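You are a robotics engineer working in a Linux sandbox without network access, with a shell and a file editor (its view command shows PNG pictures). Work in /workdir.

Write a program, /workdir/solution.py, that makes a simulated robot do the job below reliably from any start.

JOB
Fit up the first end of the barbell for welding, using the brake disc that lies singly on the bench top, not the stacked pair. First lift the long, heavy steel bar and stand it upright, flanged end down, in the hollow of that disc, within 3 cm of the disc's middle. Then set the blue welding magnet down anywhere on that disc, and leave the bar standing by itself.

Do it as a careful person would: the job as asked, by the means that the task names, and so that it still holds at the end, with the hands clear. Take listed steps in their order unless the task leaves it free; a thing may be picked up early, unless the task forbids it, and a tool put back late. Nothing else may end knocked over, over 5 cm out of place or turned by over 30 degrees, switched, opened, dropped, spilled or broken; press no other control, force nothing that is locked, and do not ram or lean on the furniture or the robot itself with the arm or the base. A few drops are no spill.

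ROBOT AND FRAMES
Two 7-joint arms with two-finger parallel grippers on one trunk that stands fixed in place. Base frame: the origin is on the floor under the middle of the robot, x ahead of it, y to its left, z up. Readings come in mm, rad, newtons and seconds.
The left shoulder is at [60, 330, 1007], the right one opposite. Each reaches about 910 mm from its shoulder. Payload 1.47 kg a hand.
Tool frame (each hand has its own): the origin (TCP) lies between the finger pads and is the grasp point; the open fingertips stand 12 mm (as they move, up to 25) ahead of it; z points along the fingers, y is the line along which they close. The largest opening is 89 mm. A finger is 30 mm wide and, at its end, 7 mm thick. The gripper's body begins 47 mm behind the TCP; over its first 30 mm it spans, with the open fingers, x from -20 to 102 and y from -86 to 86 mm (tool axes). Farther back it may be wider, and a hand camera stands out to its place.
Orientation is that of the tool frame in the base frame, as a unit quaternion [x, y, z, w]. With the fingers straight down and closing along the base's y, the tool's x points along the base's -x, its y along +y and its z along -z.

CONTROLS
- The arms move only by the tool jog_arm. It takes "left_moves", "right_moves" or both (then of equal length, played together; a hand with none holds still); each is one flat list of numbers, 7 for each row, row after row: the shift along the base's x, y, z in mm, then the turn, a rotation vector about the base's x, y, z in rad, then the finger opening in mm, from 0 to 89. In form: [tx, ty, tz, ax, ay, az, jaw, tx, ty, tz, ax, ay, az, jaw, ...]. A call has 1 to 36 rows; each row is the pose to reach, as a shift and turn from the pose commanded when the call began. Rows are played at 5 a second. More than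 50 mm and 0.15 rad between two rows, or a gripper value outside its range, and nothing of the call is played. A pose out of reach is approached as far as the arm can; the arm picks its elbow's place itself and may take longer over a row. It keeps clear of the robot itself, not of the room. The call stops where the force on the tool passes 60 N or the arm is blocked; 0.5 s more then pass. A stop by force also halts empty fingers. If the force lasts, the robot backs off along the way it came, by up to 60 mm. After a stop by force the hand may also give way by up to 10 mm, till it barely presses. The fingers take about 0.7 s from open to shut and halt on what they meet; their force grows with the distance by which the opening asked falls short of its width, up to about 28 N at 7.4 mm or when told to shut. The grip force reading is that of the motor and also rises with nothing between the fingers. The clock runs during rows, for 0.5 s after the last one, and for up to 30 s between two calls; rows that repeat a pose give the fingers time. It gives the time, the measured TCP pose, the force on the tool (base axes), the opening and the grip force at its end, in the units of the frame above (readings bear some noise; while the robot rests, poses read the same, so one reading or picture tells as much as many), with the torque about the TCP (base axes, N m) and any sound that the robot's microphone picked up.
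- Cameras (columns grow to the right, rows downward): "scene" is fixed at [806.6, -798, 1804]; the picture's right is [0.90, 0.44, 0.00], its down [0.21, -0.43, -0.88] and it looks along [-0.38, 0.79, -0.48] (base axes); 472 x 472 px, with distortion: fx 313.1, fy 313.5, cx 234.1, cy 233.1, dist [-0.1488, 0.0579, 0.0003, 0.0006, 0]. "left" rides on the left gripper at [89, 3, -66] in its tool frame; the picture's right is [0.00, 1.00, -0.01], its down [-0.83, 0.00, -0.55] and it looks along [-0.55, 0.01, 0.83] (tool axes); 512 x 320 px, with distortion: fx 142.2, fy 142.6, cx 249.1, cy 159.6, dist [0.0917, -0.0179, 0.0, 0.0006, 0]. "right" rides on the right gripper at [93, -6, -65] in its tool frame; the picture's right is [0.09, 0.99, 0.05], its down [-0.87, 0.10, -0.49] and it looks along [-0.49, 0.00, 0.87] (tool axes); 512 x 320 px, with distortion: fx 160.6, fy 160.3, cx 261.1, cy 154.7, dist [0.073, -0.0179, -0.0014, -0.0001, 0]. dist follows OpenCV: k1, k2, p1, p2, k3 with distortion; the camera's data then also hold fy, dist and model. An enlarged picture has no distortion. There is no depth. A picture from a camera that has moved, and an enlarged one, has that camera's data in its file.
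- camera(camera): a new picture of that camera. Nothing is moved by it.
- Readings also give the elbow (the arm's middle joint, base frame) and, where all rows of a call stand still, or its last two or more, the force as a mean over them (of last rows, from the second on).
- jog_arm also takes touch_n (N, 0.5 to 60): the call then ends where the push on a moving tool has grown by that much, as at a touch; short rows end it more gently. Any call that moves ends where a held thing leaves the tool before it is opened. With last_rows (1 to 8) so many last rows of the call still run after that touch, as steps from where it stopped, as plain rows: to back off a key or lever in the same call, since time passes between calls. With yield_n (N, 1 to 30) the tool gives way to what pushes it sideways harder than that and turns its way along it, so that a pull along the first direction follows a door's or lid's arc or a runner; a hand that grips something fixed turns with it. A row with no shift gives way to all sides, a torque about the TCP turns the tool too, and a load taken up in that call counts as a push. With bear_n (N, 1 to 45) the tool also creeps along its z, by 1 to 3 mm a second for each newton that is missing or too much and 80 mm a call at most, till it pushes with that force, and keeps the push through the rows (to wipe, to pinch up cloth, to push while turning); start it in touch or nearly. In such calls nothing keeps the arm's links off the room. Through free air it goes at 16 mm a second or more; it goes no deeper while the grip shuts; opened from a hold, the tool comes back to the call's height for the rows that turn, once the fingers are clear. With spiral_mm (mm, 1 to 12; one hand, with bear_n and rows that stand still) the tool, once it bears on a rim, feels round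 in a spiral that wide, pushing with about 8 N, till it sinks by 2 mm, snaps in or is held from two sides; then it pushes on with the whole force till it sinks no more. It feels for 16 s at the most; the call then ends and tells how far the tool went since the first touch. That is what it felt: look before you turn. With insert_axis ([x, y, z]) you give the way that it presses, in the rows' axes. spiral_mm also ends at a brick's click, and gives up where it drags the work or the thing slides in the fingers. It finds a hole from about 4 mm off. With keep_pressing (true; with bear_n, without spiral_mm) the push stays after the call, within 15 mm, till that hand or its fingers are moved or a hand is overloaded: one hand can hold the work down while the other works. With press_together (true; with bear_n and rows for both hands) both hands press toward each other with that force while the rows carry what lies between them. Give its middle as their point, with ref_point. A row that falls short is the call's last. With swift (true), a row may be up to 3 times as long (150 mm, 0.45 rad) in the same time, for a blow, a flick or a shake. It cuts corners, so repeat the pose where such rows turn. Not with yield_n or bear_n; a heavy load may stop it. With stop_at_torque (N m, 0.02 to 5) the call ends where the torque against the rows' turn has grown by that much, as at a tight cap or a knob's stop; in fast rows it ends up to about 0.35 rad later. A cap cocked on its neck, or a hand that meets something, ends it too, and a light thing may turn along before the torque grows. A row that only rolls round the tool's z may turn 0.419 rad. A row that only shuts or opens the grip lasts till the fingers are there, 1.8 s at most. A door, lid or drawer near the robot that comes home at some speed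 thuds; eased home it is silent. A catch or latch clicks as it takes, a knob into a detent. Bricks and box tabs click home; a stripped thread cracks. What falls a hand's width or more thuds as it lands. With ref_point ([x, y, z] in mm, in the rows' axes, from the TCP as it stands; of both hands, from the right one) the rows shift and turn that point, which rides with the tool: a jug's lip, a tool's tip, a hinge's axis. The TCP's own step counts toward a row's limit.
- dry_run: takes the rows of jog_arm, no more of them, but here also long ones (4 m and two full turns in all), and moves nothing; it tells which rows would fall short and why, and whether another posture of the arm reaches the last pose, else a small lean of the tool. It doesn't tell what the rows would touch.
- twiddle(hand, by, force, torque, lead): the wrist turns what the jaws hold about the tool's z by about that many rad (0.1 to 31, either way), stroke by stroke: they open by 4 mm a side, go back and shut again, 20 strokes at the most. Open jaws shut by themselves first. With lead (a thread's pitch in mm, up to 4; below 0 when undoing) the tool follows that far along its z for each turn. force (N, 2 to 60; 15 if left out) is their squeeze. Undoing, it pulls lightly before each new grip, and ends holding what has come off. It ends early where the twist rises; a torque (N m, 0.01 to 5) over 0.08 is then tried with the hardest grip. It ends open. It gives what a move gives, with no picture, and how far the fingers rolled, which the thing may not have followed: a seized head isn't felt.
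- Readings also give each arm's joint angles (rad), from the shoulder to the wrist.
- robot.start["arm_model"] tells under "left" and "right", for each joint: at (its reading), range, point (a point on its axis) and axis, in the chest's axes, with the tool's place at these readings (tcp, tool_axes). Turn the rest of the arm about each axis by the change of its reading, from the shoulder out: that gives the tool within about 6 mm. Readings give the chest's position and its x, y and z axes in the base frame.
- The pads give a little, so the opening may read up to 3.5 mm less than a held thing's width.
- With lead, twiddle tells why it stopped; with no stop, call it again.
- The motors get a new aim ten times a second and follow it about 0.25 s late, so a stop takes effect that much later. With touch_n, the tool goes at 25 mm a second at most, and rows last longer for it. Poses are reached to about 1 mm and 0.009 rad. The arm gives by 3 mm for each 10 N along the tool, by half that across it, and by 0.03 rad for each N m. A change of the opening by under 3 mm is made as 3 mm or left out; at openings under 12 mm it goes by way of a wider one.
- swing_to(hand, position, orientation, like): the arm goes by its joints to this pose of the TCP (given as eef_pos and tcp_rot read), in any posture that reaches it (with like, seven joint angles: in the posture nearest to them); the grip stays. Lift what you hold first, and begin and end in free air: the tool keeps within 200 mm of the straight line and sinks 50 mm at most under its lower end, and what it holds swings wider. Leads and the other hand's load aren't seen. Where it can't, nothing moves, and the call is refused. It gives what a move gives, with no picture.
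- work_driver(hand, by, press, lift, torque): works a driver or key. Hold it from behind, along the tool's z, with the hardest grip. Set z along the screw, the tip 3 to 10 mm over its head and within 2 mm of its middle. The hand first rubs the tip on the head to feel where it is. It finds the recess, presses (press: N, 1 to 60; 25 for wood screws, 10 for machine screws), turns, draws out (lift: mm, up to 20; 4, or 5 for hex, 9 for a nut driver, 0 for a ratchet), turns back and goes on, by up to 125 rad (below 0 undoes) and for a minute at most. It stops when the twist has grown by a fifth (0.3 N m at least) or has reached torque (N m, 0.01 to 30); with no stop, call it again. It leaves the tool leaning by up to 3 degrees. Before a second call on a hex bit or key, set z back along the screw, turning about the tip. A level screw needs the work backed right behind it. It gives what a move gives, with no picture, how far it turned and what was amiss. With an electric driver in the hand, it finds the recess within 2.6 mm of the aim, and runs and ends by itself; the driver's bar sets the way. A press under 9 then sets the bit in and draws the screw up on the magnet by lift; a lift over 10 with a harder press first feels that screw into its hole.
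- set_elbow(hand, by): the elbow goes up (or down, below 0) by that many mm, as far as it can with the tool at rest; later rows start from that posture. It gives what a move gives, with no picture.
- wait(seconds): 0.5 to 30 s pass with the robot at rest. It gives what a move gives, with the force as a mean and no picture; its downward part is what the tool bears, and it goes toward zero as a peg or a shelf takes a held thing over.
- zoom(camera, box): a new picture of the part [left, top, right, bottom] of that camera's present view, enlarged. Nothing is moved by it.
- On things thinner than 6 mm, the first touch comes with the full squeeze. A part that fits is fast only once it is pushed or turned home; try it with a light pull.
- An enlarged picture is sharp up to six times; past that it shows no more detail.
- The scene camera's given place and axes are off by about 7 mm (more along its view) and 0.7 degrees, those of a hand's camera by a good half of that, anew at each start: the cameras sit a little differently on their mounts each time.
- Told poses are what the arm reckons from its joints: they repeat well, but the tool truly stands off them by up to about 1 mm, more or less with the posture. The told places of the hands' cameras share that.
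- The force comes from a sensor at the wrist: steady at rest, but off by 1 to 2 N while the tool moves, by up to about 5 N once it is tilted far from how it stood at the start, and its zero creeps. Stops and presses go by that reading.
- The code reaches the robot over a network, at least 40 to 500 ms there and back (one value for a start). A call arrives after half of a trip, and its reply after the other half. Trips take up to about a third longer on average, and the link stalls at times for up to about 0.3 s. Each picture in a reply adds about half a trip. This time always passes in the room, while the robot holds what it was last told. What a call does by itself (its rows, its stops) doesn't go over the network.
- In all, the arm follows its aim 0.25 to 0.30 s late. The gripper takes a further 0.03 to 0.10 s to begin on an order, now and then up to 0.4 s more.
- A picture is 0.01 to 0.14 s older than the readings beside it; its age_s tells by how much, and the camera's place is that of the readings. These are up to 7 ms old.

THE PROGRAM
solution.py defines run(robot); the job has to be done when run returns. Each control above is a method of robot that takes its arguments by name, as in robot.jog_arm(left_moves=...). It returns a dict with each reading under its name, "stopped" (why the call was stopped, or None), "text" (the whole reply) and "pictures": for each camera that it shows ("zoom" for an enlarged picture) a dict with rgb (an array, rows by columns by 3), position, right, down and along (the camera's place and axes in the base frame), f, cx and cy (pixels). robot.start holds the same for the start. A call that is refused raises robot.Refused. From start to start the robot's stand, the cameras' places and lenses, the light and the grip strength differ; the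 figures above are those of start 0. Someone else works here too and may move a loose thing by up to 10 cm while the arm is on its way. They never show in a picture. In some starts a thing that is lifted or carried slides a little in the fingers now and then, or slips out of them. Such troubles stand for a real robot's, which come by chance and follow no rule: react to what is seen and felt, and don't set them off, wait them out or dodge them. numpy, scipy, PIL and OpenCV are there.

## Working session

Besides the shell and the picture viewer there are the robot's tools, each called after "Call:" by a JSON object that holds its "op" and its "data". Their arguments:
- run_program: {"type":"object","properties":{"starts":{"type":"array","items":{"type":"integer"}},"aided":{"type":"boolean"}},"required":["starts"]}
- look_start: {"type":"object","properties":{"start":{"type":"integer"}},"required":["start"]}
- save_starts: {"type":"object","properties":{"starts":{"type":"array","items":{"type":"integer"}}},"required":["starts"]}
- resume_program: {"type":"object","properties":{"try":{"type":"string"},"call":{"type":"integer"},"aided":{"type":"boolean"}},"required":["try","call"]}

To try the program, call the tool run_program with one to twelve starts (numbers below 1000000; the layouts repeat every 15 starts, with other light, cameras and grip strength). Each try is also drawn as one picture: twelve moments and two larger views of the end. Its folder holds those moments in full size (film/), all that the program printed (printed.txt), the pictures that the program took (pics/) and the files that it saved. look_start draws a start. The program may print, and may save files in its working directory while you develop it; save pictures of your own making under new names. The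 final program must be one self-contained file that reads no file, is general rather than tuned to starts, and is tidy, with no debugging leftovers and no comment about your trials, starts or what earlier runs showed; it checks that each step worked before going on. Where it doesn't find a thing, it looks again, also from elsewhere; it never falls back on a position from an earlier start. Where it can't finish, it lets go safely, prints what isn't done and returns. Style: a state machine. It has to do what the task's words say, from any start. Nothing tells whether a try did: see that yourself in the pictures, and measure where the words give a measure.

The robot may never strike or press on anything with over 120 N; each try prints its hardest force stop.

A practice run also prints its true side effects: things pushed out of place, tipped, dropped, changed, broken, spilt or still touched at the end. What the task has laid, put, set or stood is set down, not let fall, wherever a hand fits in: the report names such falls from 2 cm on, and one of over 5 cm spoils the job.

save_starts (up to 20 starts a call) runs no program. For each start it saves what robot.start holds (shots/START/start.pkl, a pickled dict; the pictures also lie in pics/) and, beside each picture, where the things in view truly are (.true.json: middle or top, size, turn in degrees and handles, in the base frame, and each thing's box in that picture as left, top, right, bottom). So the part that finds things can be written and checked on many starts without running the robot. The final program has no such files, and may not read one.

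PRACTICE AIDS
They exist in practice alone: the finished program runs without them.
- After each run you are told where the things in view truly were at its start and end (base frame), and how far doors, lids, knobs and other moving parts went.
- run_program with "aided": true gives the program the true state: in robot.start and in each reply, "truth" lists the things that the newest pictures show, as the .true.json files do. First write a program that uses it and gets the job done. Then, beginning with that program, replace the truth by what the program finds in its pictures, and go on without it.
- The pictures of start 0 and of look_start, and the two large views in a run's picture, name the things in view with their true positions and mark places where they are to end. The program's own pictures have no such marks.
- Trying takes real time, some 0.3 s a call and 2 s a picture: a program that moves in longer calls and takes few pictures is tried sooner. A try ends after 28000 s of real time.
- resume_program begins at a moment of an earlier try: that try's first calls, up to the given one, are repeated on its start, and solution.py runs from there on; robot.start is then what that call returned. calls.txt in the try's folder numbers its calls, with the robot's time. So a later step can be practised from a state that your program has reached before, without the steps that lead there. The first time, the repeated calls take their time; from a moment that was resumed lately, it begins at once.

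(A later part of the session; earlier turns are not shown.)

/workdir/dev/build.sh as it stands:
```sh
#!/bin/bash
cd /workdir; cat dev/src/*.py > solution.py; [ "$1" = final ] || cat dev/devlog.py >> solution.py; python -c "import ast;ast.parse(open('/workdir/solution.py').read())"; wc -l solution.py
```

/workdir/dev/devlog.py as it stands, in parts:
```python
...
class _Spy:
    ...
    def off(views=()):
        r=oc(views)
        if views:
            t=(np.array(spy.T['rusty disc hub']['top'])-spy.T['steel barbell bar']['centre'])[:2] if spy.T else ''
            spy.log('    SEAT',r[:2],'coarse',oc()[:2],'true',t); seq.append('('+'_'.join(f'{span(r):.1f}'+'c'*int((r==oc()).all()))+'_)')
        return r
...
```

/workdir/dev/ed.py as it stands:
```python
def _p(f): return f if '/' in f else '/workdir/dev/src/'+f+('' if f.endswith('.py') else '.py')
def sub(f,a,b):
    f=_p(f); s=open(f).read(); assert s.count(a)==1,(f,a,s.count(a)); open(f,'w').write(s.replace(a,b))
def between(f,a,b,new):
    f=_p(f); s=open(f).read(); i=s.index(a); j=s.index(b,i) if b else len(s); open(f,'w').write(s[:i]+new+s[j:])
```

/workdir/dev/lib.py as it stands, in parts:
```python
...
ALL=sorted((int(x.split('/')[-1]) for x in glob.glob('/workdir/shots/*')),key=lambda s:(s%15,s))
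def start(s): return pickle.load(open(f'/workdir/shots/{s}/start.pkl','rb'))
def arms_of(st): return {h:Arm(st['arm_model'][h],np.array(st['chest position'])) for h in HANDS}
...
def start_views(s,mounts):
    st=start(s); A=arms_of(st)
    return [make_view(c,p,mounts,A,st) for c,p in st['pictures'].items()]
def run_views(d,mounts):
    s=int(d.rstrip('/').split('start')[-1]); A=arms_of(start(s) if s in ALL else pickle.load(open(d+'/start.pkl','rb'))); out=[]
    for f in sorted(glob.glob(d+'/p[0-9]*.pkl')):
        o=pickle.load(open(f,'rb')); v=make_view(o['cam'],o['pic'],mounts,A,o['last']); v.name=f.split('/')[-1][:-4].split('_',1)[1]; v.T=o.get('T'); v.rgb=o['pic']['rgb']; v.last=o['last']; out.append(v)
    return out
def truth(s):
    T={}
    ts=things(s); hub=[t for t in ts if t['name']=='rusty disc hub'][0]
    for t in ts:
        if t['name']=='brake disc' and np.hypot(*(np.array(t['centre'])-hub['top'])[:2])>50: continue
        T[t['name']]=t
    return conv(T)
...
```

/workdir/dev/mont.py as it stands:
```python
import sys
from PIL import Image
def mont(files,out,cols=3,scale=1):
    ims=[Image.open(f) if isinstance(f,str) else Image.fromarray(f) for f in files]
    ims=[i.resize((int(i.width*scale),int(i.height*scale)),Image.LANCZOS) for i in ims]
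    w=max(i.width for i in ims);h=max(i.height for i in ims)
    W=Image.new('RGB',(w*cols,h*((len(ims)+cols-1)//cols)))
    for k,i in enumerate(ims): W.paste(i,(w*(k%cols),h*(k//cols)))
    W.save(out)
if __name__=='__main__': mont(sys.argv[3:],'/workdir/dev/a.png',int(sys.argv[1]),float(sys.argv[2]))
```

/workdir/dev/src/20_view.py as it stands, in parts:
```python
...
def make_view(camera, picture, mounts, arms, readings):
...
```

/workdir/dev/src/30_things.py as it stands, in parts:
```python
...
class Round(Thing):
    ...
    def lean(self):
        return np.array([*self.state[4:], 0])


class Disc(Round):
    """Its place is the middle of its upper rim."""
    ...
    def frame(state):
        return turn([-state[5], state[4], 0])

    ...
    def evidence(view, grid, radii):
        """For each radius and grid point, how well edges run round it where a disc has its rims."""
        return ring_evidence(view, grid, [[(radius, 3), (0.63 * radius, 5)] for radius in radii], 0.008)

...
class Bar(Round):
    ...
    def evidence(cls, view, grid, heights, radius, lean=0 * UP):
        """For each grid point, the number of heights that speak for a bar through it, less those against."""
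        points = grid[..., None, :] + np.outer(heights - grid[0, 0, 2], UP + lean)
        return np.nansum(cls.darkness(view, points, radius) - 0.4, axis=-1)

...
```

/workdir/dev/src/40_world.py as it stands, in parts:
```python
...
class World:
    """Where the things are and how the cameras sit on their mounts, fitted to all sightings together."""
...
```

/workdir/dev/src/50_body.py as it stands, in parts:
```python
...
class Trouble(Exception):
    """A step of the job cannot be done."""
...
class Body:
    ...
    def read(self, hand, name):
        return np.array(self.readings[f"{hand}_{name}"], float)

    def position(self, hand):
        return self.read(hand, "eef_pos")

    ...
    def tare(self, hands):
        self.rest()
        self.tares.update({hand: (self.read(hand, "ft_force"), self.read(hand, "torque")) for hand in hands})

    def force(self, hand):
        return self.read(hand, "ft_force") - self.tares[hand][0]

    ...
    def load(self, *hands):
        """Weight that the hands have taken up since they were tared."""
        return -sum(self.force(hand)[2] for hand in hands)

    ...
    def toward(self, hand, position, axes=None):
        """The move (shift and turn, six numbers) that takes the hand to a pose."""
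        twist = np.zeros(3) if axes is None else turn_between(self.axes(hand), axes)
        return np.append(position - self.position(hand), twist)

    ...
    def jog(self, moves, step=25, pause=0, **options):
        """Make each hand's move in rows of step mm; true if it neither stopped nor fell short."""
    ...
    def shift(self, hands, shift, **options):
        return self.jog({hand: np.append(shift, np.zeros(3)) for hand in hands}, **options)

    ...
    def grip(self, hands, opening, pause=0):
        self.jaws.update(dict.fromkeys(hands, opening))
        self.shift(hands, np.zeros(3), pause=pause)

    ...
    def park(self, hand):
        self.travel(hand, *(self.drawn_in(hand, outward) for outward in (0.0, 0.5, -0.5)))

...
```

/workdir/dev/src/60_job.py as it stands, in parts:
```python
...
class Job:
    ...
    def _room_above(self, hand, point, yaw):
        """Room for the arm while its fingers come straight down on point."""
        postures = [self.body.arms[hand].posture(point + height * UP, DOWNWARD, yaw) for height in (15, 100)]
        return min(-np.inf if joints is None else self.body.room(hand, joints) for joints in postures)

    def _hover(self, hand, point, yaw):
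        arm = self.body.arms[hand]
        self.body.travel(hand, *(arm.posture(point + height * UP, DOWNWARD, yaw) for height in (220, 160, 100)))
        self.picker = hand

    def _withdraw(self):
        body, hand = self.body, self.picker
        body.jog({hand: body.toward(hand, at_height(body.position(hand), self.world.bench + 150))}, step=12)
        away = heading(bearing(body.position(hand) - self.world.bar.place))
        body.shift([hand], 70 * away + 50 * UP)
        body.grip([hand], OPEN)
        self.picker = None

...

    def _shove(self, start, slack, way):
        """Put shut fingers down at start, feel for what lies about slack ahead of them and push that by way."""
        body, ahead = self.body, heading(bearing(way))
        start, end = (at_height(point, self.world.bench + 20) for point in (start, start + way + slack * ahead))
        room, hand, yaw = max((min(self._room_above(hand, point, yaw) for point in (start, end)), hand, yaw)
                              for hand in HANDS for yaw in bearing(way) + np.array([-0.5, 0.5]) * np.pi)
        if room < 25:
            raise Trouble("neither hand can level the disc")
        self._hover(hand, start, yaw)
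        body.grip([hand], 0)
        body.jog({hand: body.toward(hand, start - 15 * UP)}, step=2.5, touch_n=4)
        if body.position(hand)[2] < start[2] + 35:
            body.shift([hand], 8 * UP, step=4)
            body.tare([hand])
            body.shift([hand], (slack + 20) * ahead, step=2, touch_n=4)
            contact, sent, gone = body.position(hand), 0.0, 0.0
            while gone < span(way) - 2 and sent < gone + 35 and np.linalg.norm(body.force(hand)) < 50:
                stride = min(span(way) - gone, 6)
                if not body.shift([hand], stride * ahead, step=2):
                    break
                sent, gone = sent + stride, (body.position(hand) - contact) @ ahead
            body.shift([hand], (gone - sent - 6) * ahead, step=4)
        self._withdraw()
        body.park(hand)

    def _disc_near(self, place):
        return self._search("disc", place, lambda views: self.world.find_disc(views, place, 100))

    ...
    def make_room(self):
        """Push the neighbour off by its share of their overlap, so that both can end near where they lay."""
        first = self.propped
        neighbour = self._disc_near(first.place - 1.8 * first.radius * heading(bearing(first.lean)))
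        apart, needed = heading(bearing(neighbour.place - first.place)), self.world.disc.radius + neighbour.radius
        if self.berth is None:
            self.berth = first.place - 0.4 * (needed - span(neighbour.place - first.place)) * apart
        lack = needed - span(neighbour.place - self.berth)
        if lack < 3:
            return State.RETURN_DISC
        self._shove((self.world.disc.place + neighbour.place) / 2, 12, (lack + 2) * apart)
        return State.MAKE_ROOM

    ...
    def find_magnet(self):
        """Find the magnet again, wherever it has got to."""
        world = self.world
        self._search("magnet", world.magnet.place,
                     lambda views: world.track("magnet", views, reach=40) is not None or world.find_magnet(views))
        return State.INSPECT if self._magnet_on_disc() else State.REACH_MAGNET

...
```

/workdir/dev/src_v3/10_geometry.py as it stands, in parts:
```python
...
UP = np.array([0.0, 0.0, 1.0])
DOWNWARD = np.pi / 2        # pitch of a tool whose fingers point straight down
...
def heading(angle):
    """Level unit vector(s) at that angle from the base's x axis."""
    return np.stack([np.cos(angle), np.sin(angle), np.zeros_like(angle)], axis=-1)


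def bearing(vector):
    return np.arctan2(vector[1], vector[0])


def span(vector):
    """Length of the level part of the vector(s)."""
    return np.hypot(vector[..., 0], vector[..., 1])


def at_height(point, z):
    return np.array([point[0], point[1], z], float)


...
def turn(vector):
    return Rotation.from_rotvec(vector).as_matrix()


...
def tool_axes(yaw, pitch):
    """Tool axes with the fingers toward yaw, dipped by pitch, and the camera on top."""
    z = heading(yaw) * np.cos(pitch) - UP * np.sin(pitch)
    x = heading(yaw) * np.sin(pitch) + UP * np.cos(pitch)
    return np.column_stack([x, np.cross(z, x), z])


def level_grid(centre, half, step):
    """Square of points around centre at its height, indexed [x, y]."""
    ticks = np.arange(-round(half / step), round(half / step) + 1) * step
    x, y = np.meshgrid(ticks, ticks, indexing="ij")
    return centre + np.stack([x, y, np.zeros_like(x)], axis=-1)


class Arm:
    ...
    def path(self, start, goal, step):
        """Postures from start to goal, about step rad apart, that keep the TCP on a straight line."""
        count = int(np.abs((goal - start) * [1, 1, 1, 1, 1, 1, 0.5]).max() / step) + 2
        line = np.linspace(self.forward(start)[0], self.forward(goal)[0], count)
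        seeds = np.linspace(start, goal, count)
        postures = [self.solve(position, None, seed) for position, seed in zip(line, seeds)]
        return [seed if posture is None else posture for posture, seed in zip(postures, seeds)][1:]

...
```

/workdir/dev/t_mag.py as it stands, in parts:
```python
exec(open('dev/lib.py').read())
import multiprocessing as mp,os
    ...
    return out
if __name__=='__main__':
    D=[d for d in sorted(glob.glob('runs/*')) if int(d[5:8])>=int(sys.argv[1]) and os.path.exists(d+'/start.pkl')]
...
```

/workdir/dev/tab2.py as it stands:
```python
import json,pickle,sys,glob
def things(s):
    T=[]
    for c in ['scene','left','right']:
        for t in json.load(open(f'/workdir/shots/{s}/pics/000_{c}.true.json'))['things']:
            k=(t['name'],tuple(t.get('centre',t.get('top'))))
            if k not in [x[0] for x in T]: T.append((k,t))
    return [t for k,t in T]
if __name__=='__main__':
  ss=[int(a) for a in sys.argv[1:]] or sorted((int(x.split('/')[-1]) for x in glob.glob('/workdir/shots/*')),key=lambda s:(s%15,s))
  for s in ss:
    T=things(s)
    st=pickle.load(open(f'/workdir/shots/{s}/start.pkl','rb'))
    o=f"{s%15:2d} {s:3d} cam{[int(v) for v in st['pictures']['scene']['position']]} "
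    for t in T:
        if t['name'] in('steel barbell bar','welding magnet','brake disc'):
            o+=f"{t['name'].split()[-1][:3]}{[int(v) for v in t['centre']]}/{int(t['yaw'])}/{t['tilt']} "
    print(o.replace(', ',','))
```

```bash
cd /workdir && cat > dev/t_tilt.py <<'E'
exec(open('dev/lib.py').read())
import multiprocessing as mp,os
np.set_printoptions(precision=2)
def likeliest(views,place):
    def support(lean):
        state=np.array([*(place+60*span(lean)*UP),126,*lean[:2]])
        grid=state[:3]+level_grid(np.zeros(3),200,4.0)@Disc.frame(state).T
        return sum((Disc.evidence(v,grid,np.arange(104,150,5))*(span(grid-place)<45)).max() for v in views)
    best=np.zeros(3)
    for step in(0.2,0.1,0.04): best=max(level_grid(best,step,step).reshape(-1,3),key=support)
    return f'{best[:2]} {span(best):.2f} x{support(best)/support(np.zeros(3)):.3f}'
def one(d):
    w=World(); st=pickle.load(open(d+'/start.pkl','rb')); A=arms_of(st)
    V0=[make_view(c,p,w.mounts,A,st) for c,p in st['pictures'].items()]; V=run_views(d,w.mounts)
    if not w.find_magnet(V0+V[:2]): return d+' no magnet'
    if '037' in d: p=at_height(V[-1].T['brake disc']['centre'],w.bench+45); return d+' 8deg '+likeliest(V[-3:],p)
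    p=at_height(V[4].T['brake disc']['centre'],w.bench+45)
    return f"{d} {likeliest(V0+V[:2],p)} | {likeliest(V0+V[:5],p)}"
if __name__=='__main__':
    D={d.split('start')[-1]:d for d in sorted(glob.glob('runs/*')) if os.path.exists(d+'/p005_survey_scene.pkl') and int(d[5:8])<=35}
    for r in mp.Pool().map(one,list(D.values())+['runs/037_start51','runs/037_start66']): print(r)
E
OMP_NUM_THREADS=1 python dev/t_tilt.py
```

```text
runs/011_start0 [0.   0.04] 0.04 x1.001 | [0.   0.04] 0.04 x1.001
runs/012_start13 [-0.04  0.  ] 0.04 x1.010 | [-0.04  0.  ] 0.04 x1.005
runs/012_start12 [-0.04  0.  ] 0.04 x1.011 | [-0.04  0.  ] 0.04 x1.003
runs/030_start14 [ 0.   -0.06] 0.06 x1.024 | [-0.04 -0.04] 0.06 x1.015
runs/018_start26 [0. 0.] 0.00 x1.000 | [0. 0.] 0.00 x1.000
runs/018_start5 [-0.06  0.  ] 0.06 x1.034 | [-0.04  0.04] 0.06 x1.018
runs/012_start9 [0. 0.] 0.00 x1.000 | [0. 0.] 0.00 x1.000
runs/018_start101 [0. 0.] 0.00 x1.000 | [0. 0.] 0.00 x1.000
runs/018_start108 [-0.04  0.  ] 0.04 x1.001 | [0. 0.] 0.00 x1.000
runs/030_start117 [-0.04  0.  ] 0.04 x1.011 | [-0.04  0.  ] 0.04 x1.008
runs/030_start119 [ 0.   -0.06] 0.06 x1.020 | [ 0.   -0.04] 0.04 x1.016
runs/024_start121 [0. 0.] 0.00 x1.000 | [0. 0.] 0.00 x1.000
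runs/024_start122 [0. 0.] 0.00 x1.000 | [0. 0.] 0.00 x1.000
runs/024_start124 [0. 0.] 0.00 x1.000 | [0. 0.] 0.00 x1.000
runs/024_start130 [0. 0.] 0.00 x1.000 | [ 0.   -0.04] 0.04 x1.001
runs/024_start132 [-0.04  0.  ] 0.04 x1.021 | [-0.04  0.  ] 0.04 x1.011
runs/030_start134 [ 0.   -0.06] 0.06 x1.017 | [ 0.   -0.04] 0.04 x1.006
runs/025_start147 [-0.04  0.  ] 0.04 x1.010 | [-0.04  0.  ] 0.04 x1.005
runs/025_start149 [ 0.   -0.06] 0.06 x1.024 | [ 0.   -0.04] 0.04 x1.009
runs/032_start6 [-0.1  -0.26] 0.28 x1.278 | [-0.1  -0.26] 0.28 x1.243
runs/034_start150 [0. 0.] 0.00 x1.000 | [0.   0.04] 0.04 x1.001
runs/034_start151 [0. 0.] 0.00 x1.000 | [0. 0.] 0.00 x1.000
runs/034_start152 [0. 0.] 0.00 x1.000 | [0. 0.] 0.00 x1.000
runs/034_start153 [-0.04  0.  ] 0.04 x1.002 | [0. 0.] 0.00 x1.000
runs/035_start154 [-0.04  0.  ] 0.04 x1.000 | [ 0.   -0.04] 0.04 x1.001
runs/034_start155 [-0.04  0.04] 0.06 x1.009 | [0.   0.04] 0.04 x1.005
runs/034_start157 [0. 0.] 0.00 x1.000 | [0. 0.] 0.00 x1.000
runs/034_start158 [ 0.   -0.04] 0.04 x1.009 | [ 0.   -0.06] 0.06 x1.009
runs/034_start159 [0. 0.] 0.00 x1.000 | [0. 0.] 0.00 x1.000
runs/034_start160 [0. 0.] 0.00 x1.000 | [0. 0.] 0.00 x1.000
runs/034_start161 [0. 0.] 0.00 x1.000 | [0. 0.] 0.00 x1.000
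runs/034_start163 [0. 0.] 0.00 x1.000 | [0. 0.] 0.00 x1.000
runs/035_start156 [-0.14 -0.3 ] 0.33 x1.268 | [-0.14 -0.3 ] 0.33 x1.239
runs/035_start171 [-0.14 -0.26] 0.30 x1.286 | [-0.1 -0.3] 0.32 x1.259
runs/037_start51 8deg [-0.1  -0.14] 0.17 x1.034
runs/037_start66 8deg [-0.04 -0.06] 0.07 x1.018
```

Call:
{"op": "save_starts", "data": {"starts": [81,96,111,126,141,186,201,216,231,246,261,276,291,306,321,336]}}

```text
shots/81: start.pkl, pics/000_scene.true.json, pics/000_right.true.json, pics/000_left.true.json
shots/96: start.pkl, pics/000_scene.true.json, pics/000_right.true.json, pics/000_left.true.json
shots/111: start.pkl, pics/000_scene.true.json, pics/000_right.true.json, pics/000_left.true.json
shots/126: start.pkl, pics/000_scene.true.json, pics/000_right.true.json, pics/000_left.true.json
shots/141: start.pkl, pics/000_scene.true.json, pics/000_right.true.json, pics/000_left.true.json
shots/186: start.pkl, pics/000_scene.true.json, pics/000_right.true.json, pics/000_left.true.json
shots/201: start.pkl, pics/000_scene.true.json, pics/000_right.true.json, pics/000_left.true.json
shots/216: start.pkl, pics/000_scene.true.json, pics/000_right.true.json, pics/000_left.true.json
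shots/231: start.pkl, pics/000_scene.true.json, pics/000_right.true.json, pics/000_left.true.json
shots/246: start.pkl, pics/000_scene.true.json, pics/000_right.true.json, pics/000_left.true.json
shots/261: start.pkl, pics/000_scene.true.json, pics/000_right.true.json, pics/000_left.true.json
shots/276: start.pkl, pics/000_scene.true.json, pics/000_right.true.json, pics/000_left.true.json
shots/291: start.pkl, pics/000_scene.true.json, pics/000_right.true.json, pics/000_left.true.json
shots/306: start.pkl, pics/000_scene.true.json, pics/000_right.true.json, pics/000_left.true.json
shots/321: start.pkl, pics/000_scene.true.json, pics/000_right.true.json, pics/000_left.true.json
shots/336: start.pkl, pics/000_scene.true.json, pics/000_right.true.json, pics/000_left.true.json
```

```bash
cd /workdir && python dev/tab2.py 81 96 111 126 141 186 201 216 231 246 261 276 291 306 321 336
```

```text
 6  81 cam[786,718,2046] bar[454,316,1360]/-104/0 mag[418,-155,872]/-89/90 dis[542,67,909]/-89/19 dis[616,254,887]/142/0 
 6  96 cam[837,-518,2161] bar[454,316,1360]/-104/0 mag[418,-155,872]/-89/90 dis[542,67,909]/-88/19 dis[616,254,887]/142/0 
 6 111 cam[889,-763,1880] bar[454,316,1360]/-104/0 mag[418,-155,872]/-89/90 dis[542,67,909]/-88/19 dis[616,254,887]/142/0 
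 6 126 cam[799,-483,2201] bar[454,316,1360]/-104/0 mag[418,-155,872]/-89/90 dis[543,70,909]/-88/19 dis[616,254,887]/142/0 
 6 141 cam[536,-800,2003] bar[454,316,1360]/-104/0 mag[418,-155,872]/-89/90 dis[542,66,909]/-88/19 dis[616,254,887]/142/0 
 6 186 cam[732,-586,2159] bar[454,316,1360]/-104/0 mag[418,-155,872]/-89/90 dis[542,67,909]/-88/19 dis[616,254,887]/142/0 
 6 201 cam[891,752,1938] bar[454,316,1360]/-104/0 mag[418,-155,872]/-89/90 dis[542,66,909]/-88/19 dis[616,254,887]/142/0 
 6 216 cam[475,-847,1945] bar[454,316,1360]/-104/0 mag[418,-155,872]/-89/90 dis[543,68,909]/-88/19 dis[616,254,887]/142/0 
 6 231 cam[798,-794,1904] bar[454,316,1360]/-104/0 mag[418,-155,872]/-89/90 dis[543,68,909]/-88/19 dis[616,254,887]/142/0 
 6 246 cam[699,863,1907] bar[454,316,1360]/-104/0 mag[418,-155,872]/-89/90 dis[542,67,909]/-88/19 dis[616,254,887]/142/0 
 6 261 cam[807,-767,1937] bar[454,316,1360]/-104/0 mag[418,-155,872]/-89/90 dis[542,67,909]/-88/19 dis[616,254,887]/142/0 
 6 276 cam[648,-859,1885] bar[454,316,1360]/-104/0 mag[418,-155,872]/-89/90 dis[542,65,908]/-88/18 dis[616,254,887]/142/0 
 6 291 cam[778,636,2126] bar[454,316,1360]/-104/0 mag[418,-155,872]/-89/90 dis[542,67,909]/-88/19 dis[616,254,887]/142/0 
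 6 306 cam[606,-599,2187] bar[454,316,1360]/-104/0 mag[418,-155,872]/-89/90 dis[542,66,909]/-88/19 dis[616,254,887]/142/0 
 6 321 cam[346,-763,2052] bar[454,316,1360]/-104/0 mag[418,-155,872]/-89/90 dis[543,69,909]/-88/19 dis[616,254,887]/142/0 
 6 336 cam[870,711,2004] bar[454,316,1360]/-104/0 mag[418,-155,872]/-89/90 dis[543,69,909]/-88/19 dis[616,254,887]/142/0 
```

```bash
cd /workdir && cat > /tmp/e.py <<'E'
import sys; sys.path.insert(0,'dev')
from ed import *
between('60_job','    def _shove(self, start, slack, way):','    def _disc_near(self, place):','''    def _push(self, hand, ahead, distance):
        """Push what the fingers touch by that distance, however much the arm gives; then take the load off."""
        body = self.body
        contact, sent, gone = body.position(hand), 0.0, 0.0
        while gone < distance - 2 and sent < gone + 35 and np.linalg.norm(body.force(hand)) < 45:
            stride = min(distance - gone, 6)
            if not body.shift([hand], stride * ahead, step=2):
                break
            sent, gone = sent + stride, (body.position(hand) - contact) @ ahead
        body.shift([hand], (gone - sent - 6) * ahead, step=4)

    def _shove(self, start, slack, way):
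        """Put shut fingers down at start, tips foremost, feel for what lies about slack ahead and push it by way."""
        body, ahead, rake = self.body, heading(bearing(way)), 0.17
        start = at_height(start, self.world.bench + 20)
        wrist_end = start + way + (slack - 250 * rake) * ahead
        room, hand, yaw = max((min(self._room_above(hand, point, yaw) for point in (start, wrist_end)), hand, yaw)
                              for hand in HANDS for yaw in bearing(way) + np.array([-0.5, 0.5]) * np.pi)
        if room < 25:
            raise Trouble("neither hand can level the disc")
        self._hover(hand, start, yaw)
        body.grip([hand], 0)
        axes = turn(rake * np.cross(ahead, UP)) @ tool_axes(yaw, DOWNWARD)
        body.jog({hand: body.toward(hand, start + 90 * UP, axes)}, step=15)
        body.shift([hand], -105 * UP, step=2.5, touch_n=4)
        if body.position(hand)[2] < start[2] + 35:
            body.shift([hand], 6 * UP, step=4)
            body.tare([hand])
            body.shift([hand], (slack + 20) * ahead, step=2, touch_n=4)
            self._push(hand, ahead, span(way))
        self._withdraw()
        body.park(hand)

''')
sub('60_job','self._shove((self.world.disc.place + neighbour.place) / 2, 12,','self._shove((self.world.disc.place + neighbour.place) / 2 + 2 * apart, 12,')
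E
python /tmp/e.py && bash dev/build.sh
```

```text
1635 solution.py
```

Call:
{"op": "run_program", "data": {"starts": [6,201,162,164,177,179,165,166,167,168,169,170], "aided": true}}

```text
start 6: the program ran to its end; ended at 434 s after 275 calls; force stops 0; side effects: disc was pushed out of place; picture: runs/041_start6/film.png
truly, at the start (base frame, mm): steel barbell bar middle [454.0, 316.0, 1360.0], turned -104.0 degrees; rusty disc hub top [545.0, 74.0, 894.0], turned -101.0 degrees; welding magnet middle [418.0, -155.0, 872.0], turned -89.0 degrees; brake disc middle [543.0, 69.0, 909.0], turned -88.0 degrees; welding gauntlet middle [302.0, 410.0, 878.0]; welding gauntlet middle [485.0, 556.0, 878.0]; brake disc middle [616.0, 254.0, 887.0], turned 142.0 degrees
truly, at the end (base frame, mm): steel barbell bar middle [537.0, 42.0, 1367.0], turned -126.0 degrees; rusty disc hub top [537.0, 43.0, 871.0], turned -101.0 degrees; welding magnet middle [474.0, -37.0, 916.0], turned -70.0 degrees; brake disc middle [537.0, 43.0, 887.0], turned -89.0 degrees
truly, parts that move: front hinge leaf turns from 0 (shut) to 180 (open) degrees: -0 at the start, -0 to -0 on the way, -0 at the end; top drawer slides from 0 (shut) to 391 (open) mm: 0 at the start, 0 to 0 on the way, 0 at the end; second drawer slides from 0 (shut) to 391 (open) mm: 0 at the start, 0 to 0 on the way, 0 at the end; back hinge leaf turns from 0 (shut) to 180 (open) degrees: -0 at the start, -0 to -0 on the way, -0 at the end
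Done: the bar stands 3 mm from the disc's middle, the magnet lies on the disc.
su frdi frdi frdi maro maro redi redi plho reba grba liba caba loba plba chse (3.0) ceba loba plba chse (0.2) reba fima rema grma plma fima in

start 201: the program ran to its end; ended at 405 s after 246 calls; force stops 0; side effects: disc was pushed out of place; picture: runs/041_start201/film.png
truly, at the start (base frame, mm): steel barbell bar middle [454.0, 316.0, 1360.0], turned -104.0 degrees; rusty disc hub top [544.0, 71.0, 894.0], turned -101.0 degrees; welding magnet middle [418.0, -155.0, 872.0], turned -89.0 degrees; brake disc middle [542.0, 66.0, 909.0], turned -88.0 degrees; welding gauntlet middle [302.0, 410.0, 878.0]; welding gauntlet middle [485.0, 556.0, 878.0]; brake disc middle [616.0, 254.0, 887.0], turned 142.0 degrees
truly, at the end (base frame, mm): steel barbell bar middle [539.0, 40.0, 1367.0], turned -127.0 degrees; rusty disc hub top [538.0, 39.0, 871.0], turned -99.0 degrees; welding magnet middle [475.0, -41.0, 916.0], turned -71.0 degrees; brake disc middle [538.0, 39.0, 887.0], turned -87.0 degrees
truly, parts that move: front hinge leaf turns from 0 (shut) to 180 (open) degrees: -0 at the start, -0 to -0 on the way, -0 at the end; top drawer slides from 0 (shut) to 391 (open) mm: 0 at the start, 0 to 0 on the way, 0 at the end; second drawer slides from 0 (shut) to 391 (open) mm: 0 at the start, 0 to 0 on the way, 0 at the end; back hinge leaf turns from 0 (shut) to 180 (open) degrees: -0 at the start, -0 to -0 on the way, -0 at the end
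Done: the bar stands 1 mm from the disc's middle, the magnet lies on the disc.
su frdi frdi maro maro redi redi plho reba grba liba caba loba plba loba chse (1.9) ceba loba plba chse (0.2) reba fima rema grma plma fima in

start 162: the program ran to its end; ended at 323 s after 188 calls; force stops 0; side effects: none; picture: runs/041_start162/film.png
truly, at the start (base frame, mm): steel barbell bar middle [585.0, 540.0, 1516.0], turned -84.0 degrees; rusty disc hub top [669.0, 276.0, 972.0], turned -96.0 degrees; welding magnet middle [560.0, 30.0, 972.0], turned -84.0 degrees; brake disc middle [669.0, 276.0, 989.0], turned -84.0 degrees
truly, at the end (base frame, mm): steel barbell bar middle [669.0, 275.0, 1524.0], turned -106.0 degrees; rusty disc hub top [669.0, 276.0, 972.0], turned -96.0 degrees; welding magnet middle [616.0, 190.0, 1022.0], turned -87.0 degrees; brake disc middle [669.0, 276.0, 989.0], turned -84.0 degrees
truly, parts that move: thumb screw turns from 0 (shut) to 720 (open) degrees: 0 at the start, 0 to 0 on the way, 0 at the end; front hinge leaf turns from 0 (shut) to 180 (open) degrees: -0 at the start, -0 to -0 on the way, -0 at the end; back hinge leaf turns from 0 (shut) to 180 (open) degrees: -0 at the start, -0 to -0 on the way, -0 at the end; top drawer slides from 0 (shut) to 408 (open) mm: 0 at the start, 0 to 0 on the way, 0 at the end
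The right hand cannot reach: the left one bears the bar alone, over its rated payload.
Done: the bar stands 1 mm from the disc's middle, the magnet lies on the disc.
su plho reba grba liba caba loba plba loba chse reba plho reba grba liba caba loba plba chse (9.6) ceba loba plba chse (1.8) reba fima rema grma plma fima in

start 164: the program ran to its end; ended at 210 s after 170 calls; force stops 0; side effects: none; picture: runs/041_start164/film.png
truly, at the start (base frame, mm): steel barbell bar middle [250.0, 739.0, 1566.0], turned -39.0 degrees; rusty disc hub top [495.0, 615.0, 1006.0], turned -51.0 degrees; welding magnet middle [593.0, 366.0, 1006.0], turned -39.0 degrees; brake disc middle [495.0, 615.0, 1024.0], turned -39.0 degrees
truly, at the end (base frame, mm): steel barbell bar middle [727.0, 718.0, 1504.0], turned -25.0 degrees; rusty disc hub top [495.0, 615.0, 1006.0], turned -51.0 degrees; welding magnet middle [593.0, 366.0, 1006.0], turned -39.0 degrees; brake disc middle [495.0, 615.0, 1024.0], turned -39.0 degrees; clamping knob middle [562.0, 1003.0, 1338.0], turned -39.0 degrees; square tube insert middle [525.0, 1012.0, 1340.0], turned -12.0 degrees; brass hinge middle [610.0, 1002.0, 1331.0], turned -55.0 degrees; front hinge leaf middle [608.0, 1005.0, 1332.0], turned to -0.0 degrees (shut 0.0, open 180.0); paint marker middle [744.0, 947.0, 1338.0], turned 5.0 degrees; back hinge leaf middle [603.0, 1036.0, 1332.0], turned to -0.0 degrees (shut 0.0, open 180.0)
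truly, parts that move: front hinge leaf turns from 0 (shut) to 180 (open) degrees: -0 at the start, -0 to -0 on the way, -0 at the end; back hinge leaf turns from 0 (shut) to 180 (open) degrees: -0 at the start, -0 to -0 on the way, -0 at the end
The right hand cannot reach: the left one bears the bar alone, over its rated payload.
Stopped, as the bar did not stay standing. Not done: stand the bar in the disc; set the magnet on the disc.
su plho reba grba liba caba loba plba loba chse (16.0) ceba loba plba chse (2.8) ceba loba plba chse (0.5) reba

start 177: the program ran to its end; ended at 211 s after 142 calls; force stops 0; side effects: none; picture: runs/041_start177/film.png
truly, at the start (base frame, mm): steel barbell bar middle [585.0, 540.0, 1516.0], turned -84.0 degrees; rusty disc hub top [669.0, 276.0, 972.0], turned -96.0 degrees; welding magnet middle [560.0, 30.0, 972.0], turned -84.0 degrees; brake disc middle [669.0, 276.0, 989.0], turned -84.0 degrees
truly, at the end (base frame, mm): steel barbell bar middle [671.0, 274.0, 1524.0], turned -114.0 degrees; rusty disc hub top [669.0, 276.0, 972.0], turned -96.0 degrees; welding magnet middle [624.0, 166.0, 1022.0], turned -86.0 degrees; brake disc middle [669.0, 276.0, 989.0], turned -84.0 degrees
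truly, parts that move: front hinge leaf turns from 0 (shut) to 180 (open) degrees: -0 at the start, -0 to -0 on the way, -0 at the end; back hinge leaf turns from 0 (shut) to 180 (open) degrees: -0 at the start, -0 to -0 on the way, -0 at the end; top drawer slides from 0 (shut) to 408 (open) mm: 0 at the start, 0 to 0 on the way, 0 at the end
The right hand cannot reach: the left one bears the bar alone, over its rated payload.
Done: the bar stands 5 mm from the disc's middle, the magnet lies on the disc.
su plho reba grba liba caba loba plba loba chse (16.1) ceba loba plba chse (0.5) reba fima rema grma plma fima in

start 179: the program ran to its end; ended at 252 s after 171 calls; force stops 0; side effects: none; picture: runs/041_start179/film.png
truly, at the start (base frame, mm): steel barbell bar middle [250.0, 739.0, 1566.0], turned -39.0 degrees; rusty disc hub top [495.0, 615.0, 1006.0], turned -51.0 degrees; welding magnet middle [593.0, 366.0, 1006.0], turned -39.0 degrees; brake disc middle [495.0, 615.0, 1024.0], turned -39.0 degrees
truly, at the end (base frame, mm): steel barbell bar middle [498.0, 613.0, 1573.0], turned -70.0 degrees; rusty disc hub top [495.0, 615.0, 1006.0], turned -51.0 degrees; welding magnet middle [517.0, 519.0, 1057.0], turned -42.0 degrees; brake disc middle [495.0, 615.0, 1024.0], turned -39.0 degrees
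truly, parts that move: front hinge leaf turns from 0 (shut) to 180 (open) degrees: -0 at the start, -0 to -0 on the way, -0 at the end; back hinge leaf turns from 0 (shut) to 180 (open) degrees: -0 at the start, -0 to -0 on the way, -0 at the end; top drawer slides from 0 (shut) to 405 (open) mm: 0 at the start, 0 to 0 on the way, 0 at the end
The right hand cannot reach: the left one bears the bar alone, over its rated payload.
Done: the bar stands 4 mm from the disc's middle, the magnet lies on the disc.
su plho reba grba liba caba loba plba loba chse (19.6c) ceba loba plba chse (5.3) ceba loba plba chse (0.5) reba fima rema grma plma fima in

start 165: the program ran to its end; ended at 227 s after 134 calls; force stops 0; side effects: none; picture: runs/041_start165/film.png
truly, at the start (base frame, mm): steel barbell bar middle [550.0, 232.0, 1329.0], turned -84.0 degrees; rusty disc hub top [625.0, 3.0, 854.0], turned -96.0 degrees; welding magnet middle [531.0, -211.0, 855.0], turned -84.0 degrees; brake disc middle [625.0, 3.0, 870.0], turned -84.0 degrees; welding gauntlet middle [456.0, 399.0, 861.0]
truly, at the end (base frame, mm): steel barbell bar middle [623.0, 1.0, 1335.0], turned -105.0 degrees; rusty disc hub top [625.0, 3.0, 854.0], turned -96.0 degrees; welding magnet middle [580.0, -70.0, 898.0], turned -87.0 degrees; brake disc middle [625.0, 3.0, 870.0], turned -84.0 degrees
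truly, parts that move: front hinge leaf turns from 0 (shut) to 180 (open) degrees: -0 at the start, -0 to -0 on the way, -0 at the end; thumb screw turns from 0 (shut) to 720 (open) degrees: 0 at the start, 0 to 0 on the way, 0 at the end; back hinge leaf turns from 0 (shut) to 180 (open) degrees: -0 at the start, -0 to -0 on the way, -0 at the end; top drawer slides from 0 (shut) to 355 (open) mm: 45.6 at the start, 45.6 to 45.6 on the way, 45.6 at the end
Done: the bar stands 3 mm from the disc's middle, the magnet lies on the disc.
su plho reba grba liba caba loba plba loba chse (2.8) ceba loba plba chse (1.5) reba fima rema grma plma fima in

start 166: the program ran to its end; ended at 230 s after 138 calls; force stops 0; side effects: none; picture: runs/041_start166/film.png
truly, at the start (base frame, mm): steel barbell bar middle [475.0, 323.0, 1395.0], turned -94.0 degrees; rusty disc hub top [513.0, 53.0, 899.0], turned -106.0 degrees; welding magnet middle [366.0, -167.0, 900.0], turned -94.0 degrees; brake disc middle [513.0, 53.0, 916.0], turned -94.0 degrees; welding gauntlet middle [446.0, 559.0, 908.0]; steel practice plate middle [526.0, -488.0, 895.0], turned -109.0 degrees; spare wire spool middle [661.0, 319.0, 945.0], turned -125.0 degrees
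truly, at the end (base frame, mm): steel barbell bar middle [513.0, 54.0, 1402.0], turned -121.0 degrees; rusty disc hub top [513.0, 53.0, 899.0], turned -106.0 degrees; welding magnet middle [443.0, -28.0, 946.0], turned -74.0 degrees; brake disc middle [513.0, 53.0, 916.0], turned -94.0 degrees
truly, parts that move: front hinge leaf turns from 0 (shut) to 180 (open) degrees: -0 at the start, -0 to -0 on the way, -0 at the end; thumb screw turns from 0 (shut) to 720 (open) degrees: 0 at the start, 0 to 0 on the way, 0 at the end; back hinge leaf turns from 0 (shut) to 180 (open) degrees: -0 at the start, -0 to -0 on the way, -0 at the end; top drawer slides from 0 (shut) to 401 (open) mm: 0 at the start, 0 to 0 on the way, 0 at the end
Done: the bar stands 3 mm from the disc's middle, the magnet lies on the disc.
su plho reba grba liba caba loba plba loba chse (1.8) ceba loba plba chse (1.1) reba fima rema grma plma fima in

start 167: the program ran to its end; ended at 214 s after 140 calls; force stops 0; side effects: none; picture: runs/041_start167/film.png
truly, at the start (base frame, mm): steel barbell bar middle [514.0, 194.0, 1398.0], turned -96.0 degrees; rusty disc hub top [538.0, -45.0, 900.0], turned -108.0 degrees; welding magnet middle [402.0, -234.0, 900.0], turned -96.0 degrees; brake disc middle [538.0, -45.0, 916.0], turned -96.0 degrees; welding gauntlet middle [496.0, 403.0, 907.0]; paste tub lid middle [634.0, -351.0, 984.0], turned 35.0 degrees; lid middle [715.0, 264.0, 1101.0], turned 132.0 degrees; cutting paste tub middle [634.0, -351.0, 941.0], turned 35.0 degrees; welding gauntlet middle [556.0, 531.0, 906.0]; steel practice plate middle [524.0, -559.0, 896.0], turned -93.0 degrees
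truly, at the end (base frame, mm): steel barbell bar middle [539.0, -45.0, 1404.0], turned -118.0 degrees; rusty disc hub top [538.0, -45.0, 900.0], turned -108.0 degrees; welding magnet middle [473.0, -115.0, 945.0], turned -76.0 degrees; brake disc middle [538.0, -45.0, 916.0], turned -96.0 degrees
truly, parts that move: front hinge leaf turns from 0 (shut) to 180 (open) degrees: -0 at the start, -0 to -0 on the way, -0 at the end; back hinge leaf turns from 0 (shut) to 180 (open) degrees: -0 at the start, -0 to -0 on the way, -0 at the end; thumb screw turns from 0 (shut) to 720 (open) degrees: 0 at the start, 0 to 0 on the way, 0 at the end; top drawer slides from 0 (shut) to 354 (open) mm: 0 at the start, 0 to 0 on the way, 0 at the end; second drawer slides from 0 (shut) to 354 (open) mm: 0 at the start, 0 to 0 on the way, 0 at the end
Done: the bar stands 3 mm from the disc's middle, the magnet lies on the disc.
su plho reba grba liba caba loba plba loba chse (5.8) ceba loba plba chse (0.8) reba fima rema grma plma fima in

start 168: the program ran to its end; ended at 174 s after 118 calls; force stops 0; side effects: none; picture: runs/041_start168/film.png
truly, at the start (base frame, mm): steel barbell bar middle [552.0, 300.0, 1387.0], turned -92.0 degrees; rusty disc hub top [593.0, 62.0, 890.0], turned -104.0 degrees; welding magnet middle [469.0, -136.0, 890.0], turned -92.0 degrees; brake disc middle [593.0, 62.0, 906.0], turned -92.0 degrees; welding gauntlet middle [520.0, 508.0, 897.0]
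truly, at the end (base frame, mm): steel barbell bar middle [594.0, 62.0, 1394.0], turned -108.0 degrees; rusty disc hub top [593.0, 62.0, 890.0], turned -104.0 degrees; welding magnet middle [533.0, -12.0, 935.0], turned -72.0 degrees; brake disc middle [593.0, 62.0, 906.0], turned -92.0 degrees
truly, parts that move: front hinge leaf turns from 0 (shut) to 180 (open) degrees: -0 at the start, -0 to -0 on the way, -0 at the end; back hinge leaf turns from 0 (shut) to 180 (open) degrees: -0 at the start, -0 to -0 on the way, -0 at the end; thumb screw turns from 0 (shut) to 720 (open) degrees: 0 at the start, 0 to 0 on the way, 0 at the end; top drawer slides from 0 (shut) to 355 (open) mm: 0 at the start, 0 to 0 on the way, 0 at the end
Done: the bar stands 2 mm from the disc's middle, the magnet lies on the disc.
su plho reba grba liba caba loba plba chse (0.2) reba fima rema grma plma fima in

start 169: the program ran to its end; ended at 204 s after 117 calls; force stops 0; side effects: none; picture: runs/041_start169/film.png
truly, at the start (base frame, mm): steel barbell bar middle [529.0, 316.0, 1332.0], turned -87.0 degrees; rusty disc hub top [587.0, 85.0, 852.0], turned -99.0 degrees; welding magnet middle [481.0, -120.0, 853.0], turned -87.0 degrees; brake disc middle [587.0, 85.0, 868.0], turned -87.0 degrees; welding gauntlet middle [481.0, 519.0, 859.0]; lid middle [739.0, 354.0, 1050.0], turned 17.0 degrees
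truly, at the end (base frame, mm): steel barbell bar middle [587.0, 86.0, 1338.0], turned -102.0 degrees; rusty disc hub top [587.0, 85.0, 852.0], turned -99.0 degrees; welding magnet middle [535.0, 10.0, 896.0], turned -68.0 degrees; brake disc middle [587.0, 85.0, 868.0], turned -87.0 degrees
truly, parts that move: front hinge leaf turns from 0 (shut) to 180 (open) degrees: -0 at the start, -0 to -0 on the way, -0 at the end; thumb screw turns from 0 (shut) to 720 (open) degrees: 0 at the start, 0 to 0 on the way, 0 at the end; back hinge leaf turns from 0 (shut) to 180 (open) degrees: -0 at the start, -0 to -0 on the way, -0 at the end; top drawer slides from 0 (shut) to 351 (open) mm: 0 at the start, 0 to 0 on the way, 0 at the end; second drawer slides from 0 (shut) to 351 (open) mm: 0 at the start, 0 to 0 on the way, 0 at the end
Done: the bar stands 1 mm from the disc's middle, the magnet lies on the disc.
su plho reba grba liba caba loba plba chse (0.9) reba fima rema grma plma fima in

start 170: the program ran to its end; ended at 204 s after 134 calls; force stops 0; side effects: none; picture: runs/041_start170/film.png
truly, at the start (base frame, mm): steel barbell bar middle [580.0, 164.0, 1520.0], turned -90.0 degrees; rusty disc hub top [636.0, -103.0, 975.0], turned -102.0 degrees; welding magnet middle [505.0, -334.0, 976.0], turned -90.0 degrees; brake disc middle [636.0, -103.0, 993.0], turned -90.0 degrees; welding gauntlet middle [534.0, 398.0, 983.0]; welding gauntlet middle [586.0, 550.0, 983.0]; lid middle [725.0, -421.0, 1100.0], turned 64.0 degrees; spanner middle [455.0, 309.0, 823.0], turned 6.0 degrees; spanner middle [455.0, 368.0, 823.0], turned 3.0 degrees; cross screwdriver middle [466.0, 225.0, 835.0], turned -2.0 degrees; top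 drawer middle [469.0, 182.0, 843.0], slid to 62.6 (shut 0.0, open 403.0); flat screwdriver middle [466.0, 161.0, 837.0], turned 3.0 degrees
truly, at the end (base frame, mm): steel barbell bar middle [636.0, -103.0, 1528.0], turned -113.0 degrees; rusty disc hub top [636.0, -103.0, 975.0], turned -102.0 degrees; welding magnet middle [576.0, -181.0, 1025.0], turned -93.0 degrees; brake disc middle [636.0, -103.0, 993.0], turned -90.0 degrees
truly, parts that move: top drawer slides from 0 (shut) to 403 (open) mm: 62.6 at the start, 62.6 to 62.6 on the way, 62.6 at the end; front hinge leaf turns from 0 (shut) to 180 (open) degrees: -0 at the start, -0 to -0 on the way, -0 at the end; thumb screw turns from 0 (shut) to 720 (open) degrees: 0 at the start, 0 to 0 on the way, 0 at the end; back hinge leaf turns from 0 (shut) to 180 (open) degrees: -0 at the start, -0 to -0 on the way, -0 at the end
Done: the bar stands 2 mm from the disc's middle, the magnet lies on the disc.
su plho reba grba liba caba loba plba chse (2.3) ceba loba plba chse (1.3) reba fima rema grma plma fima in
```

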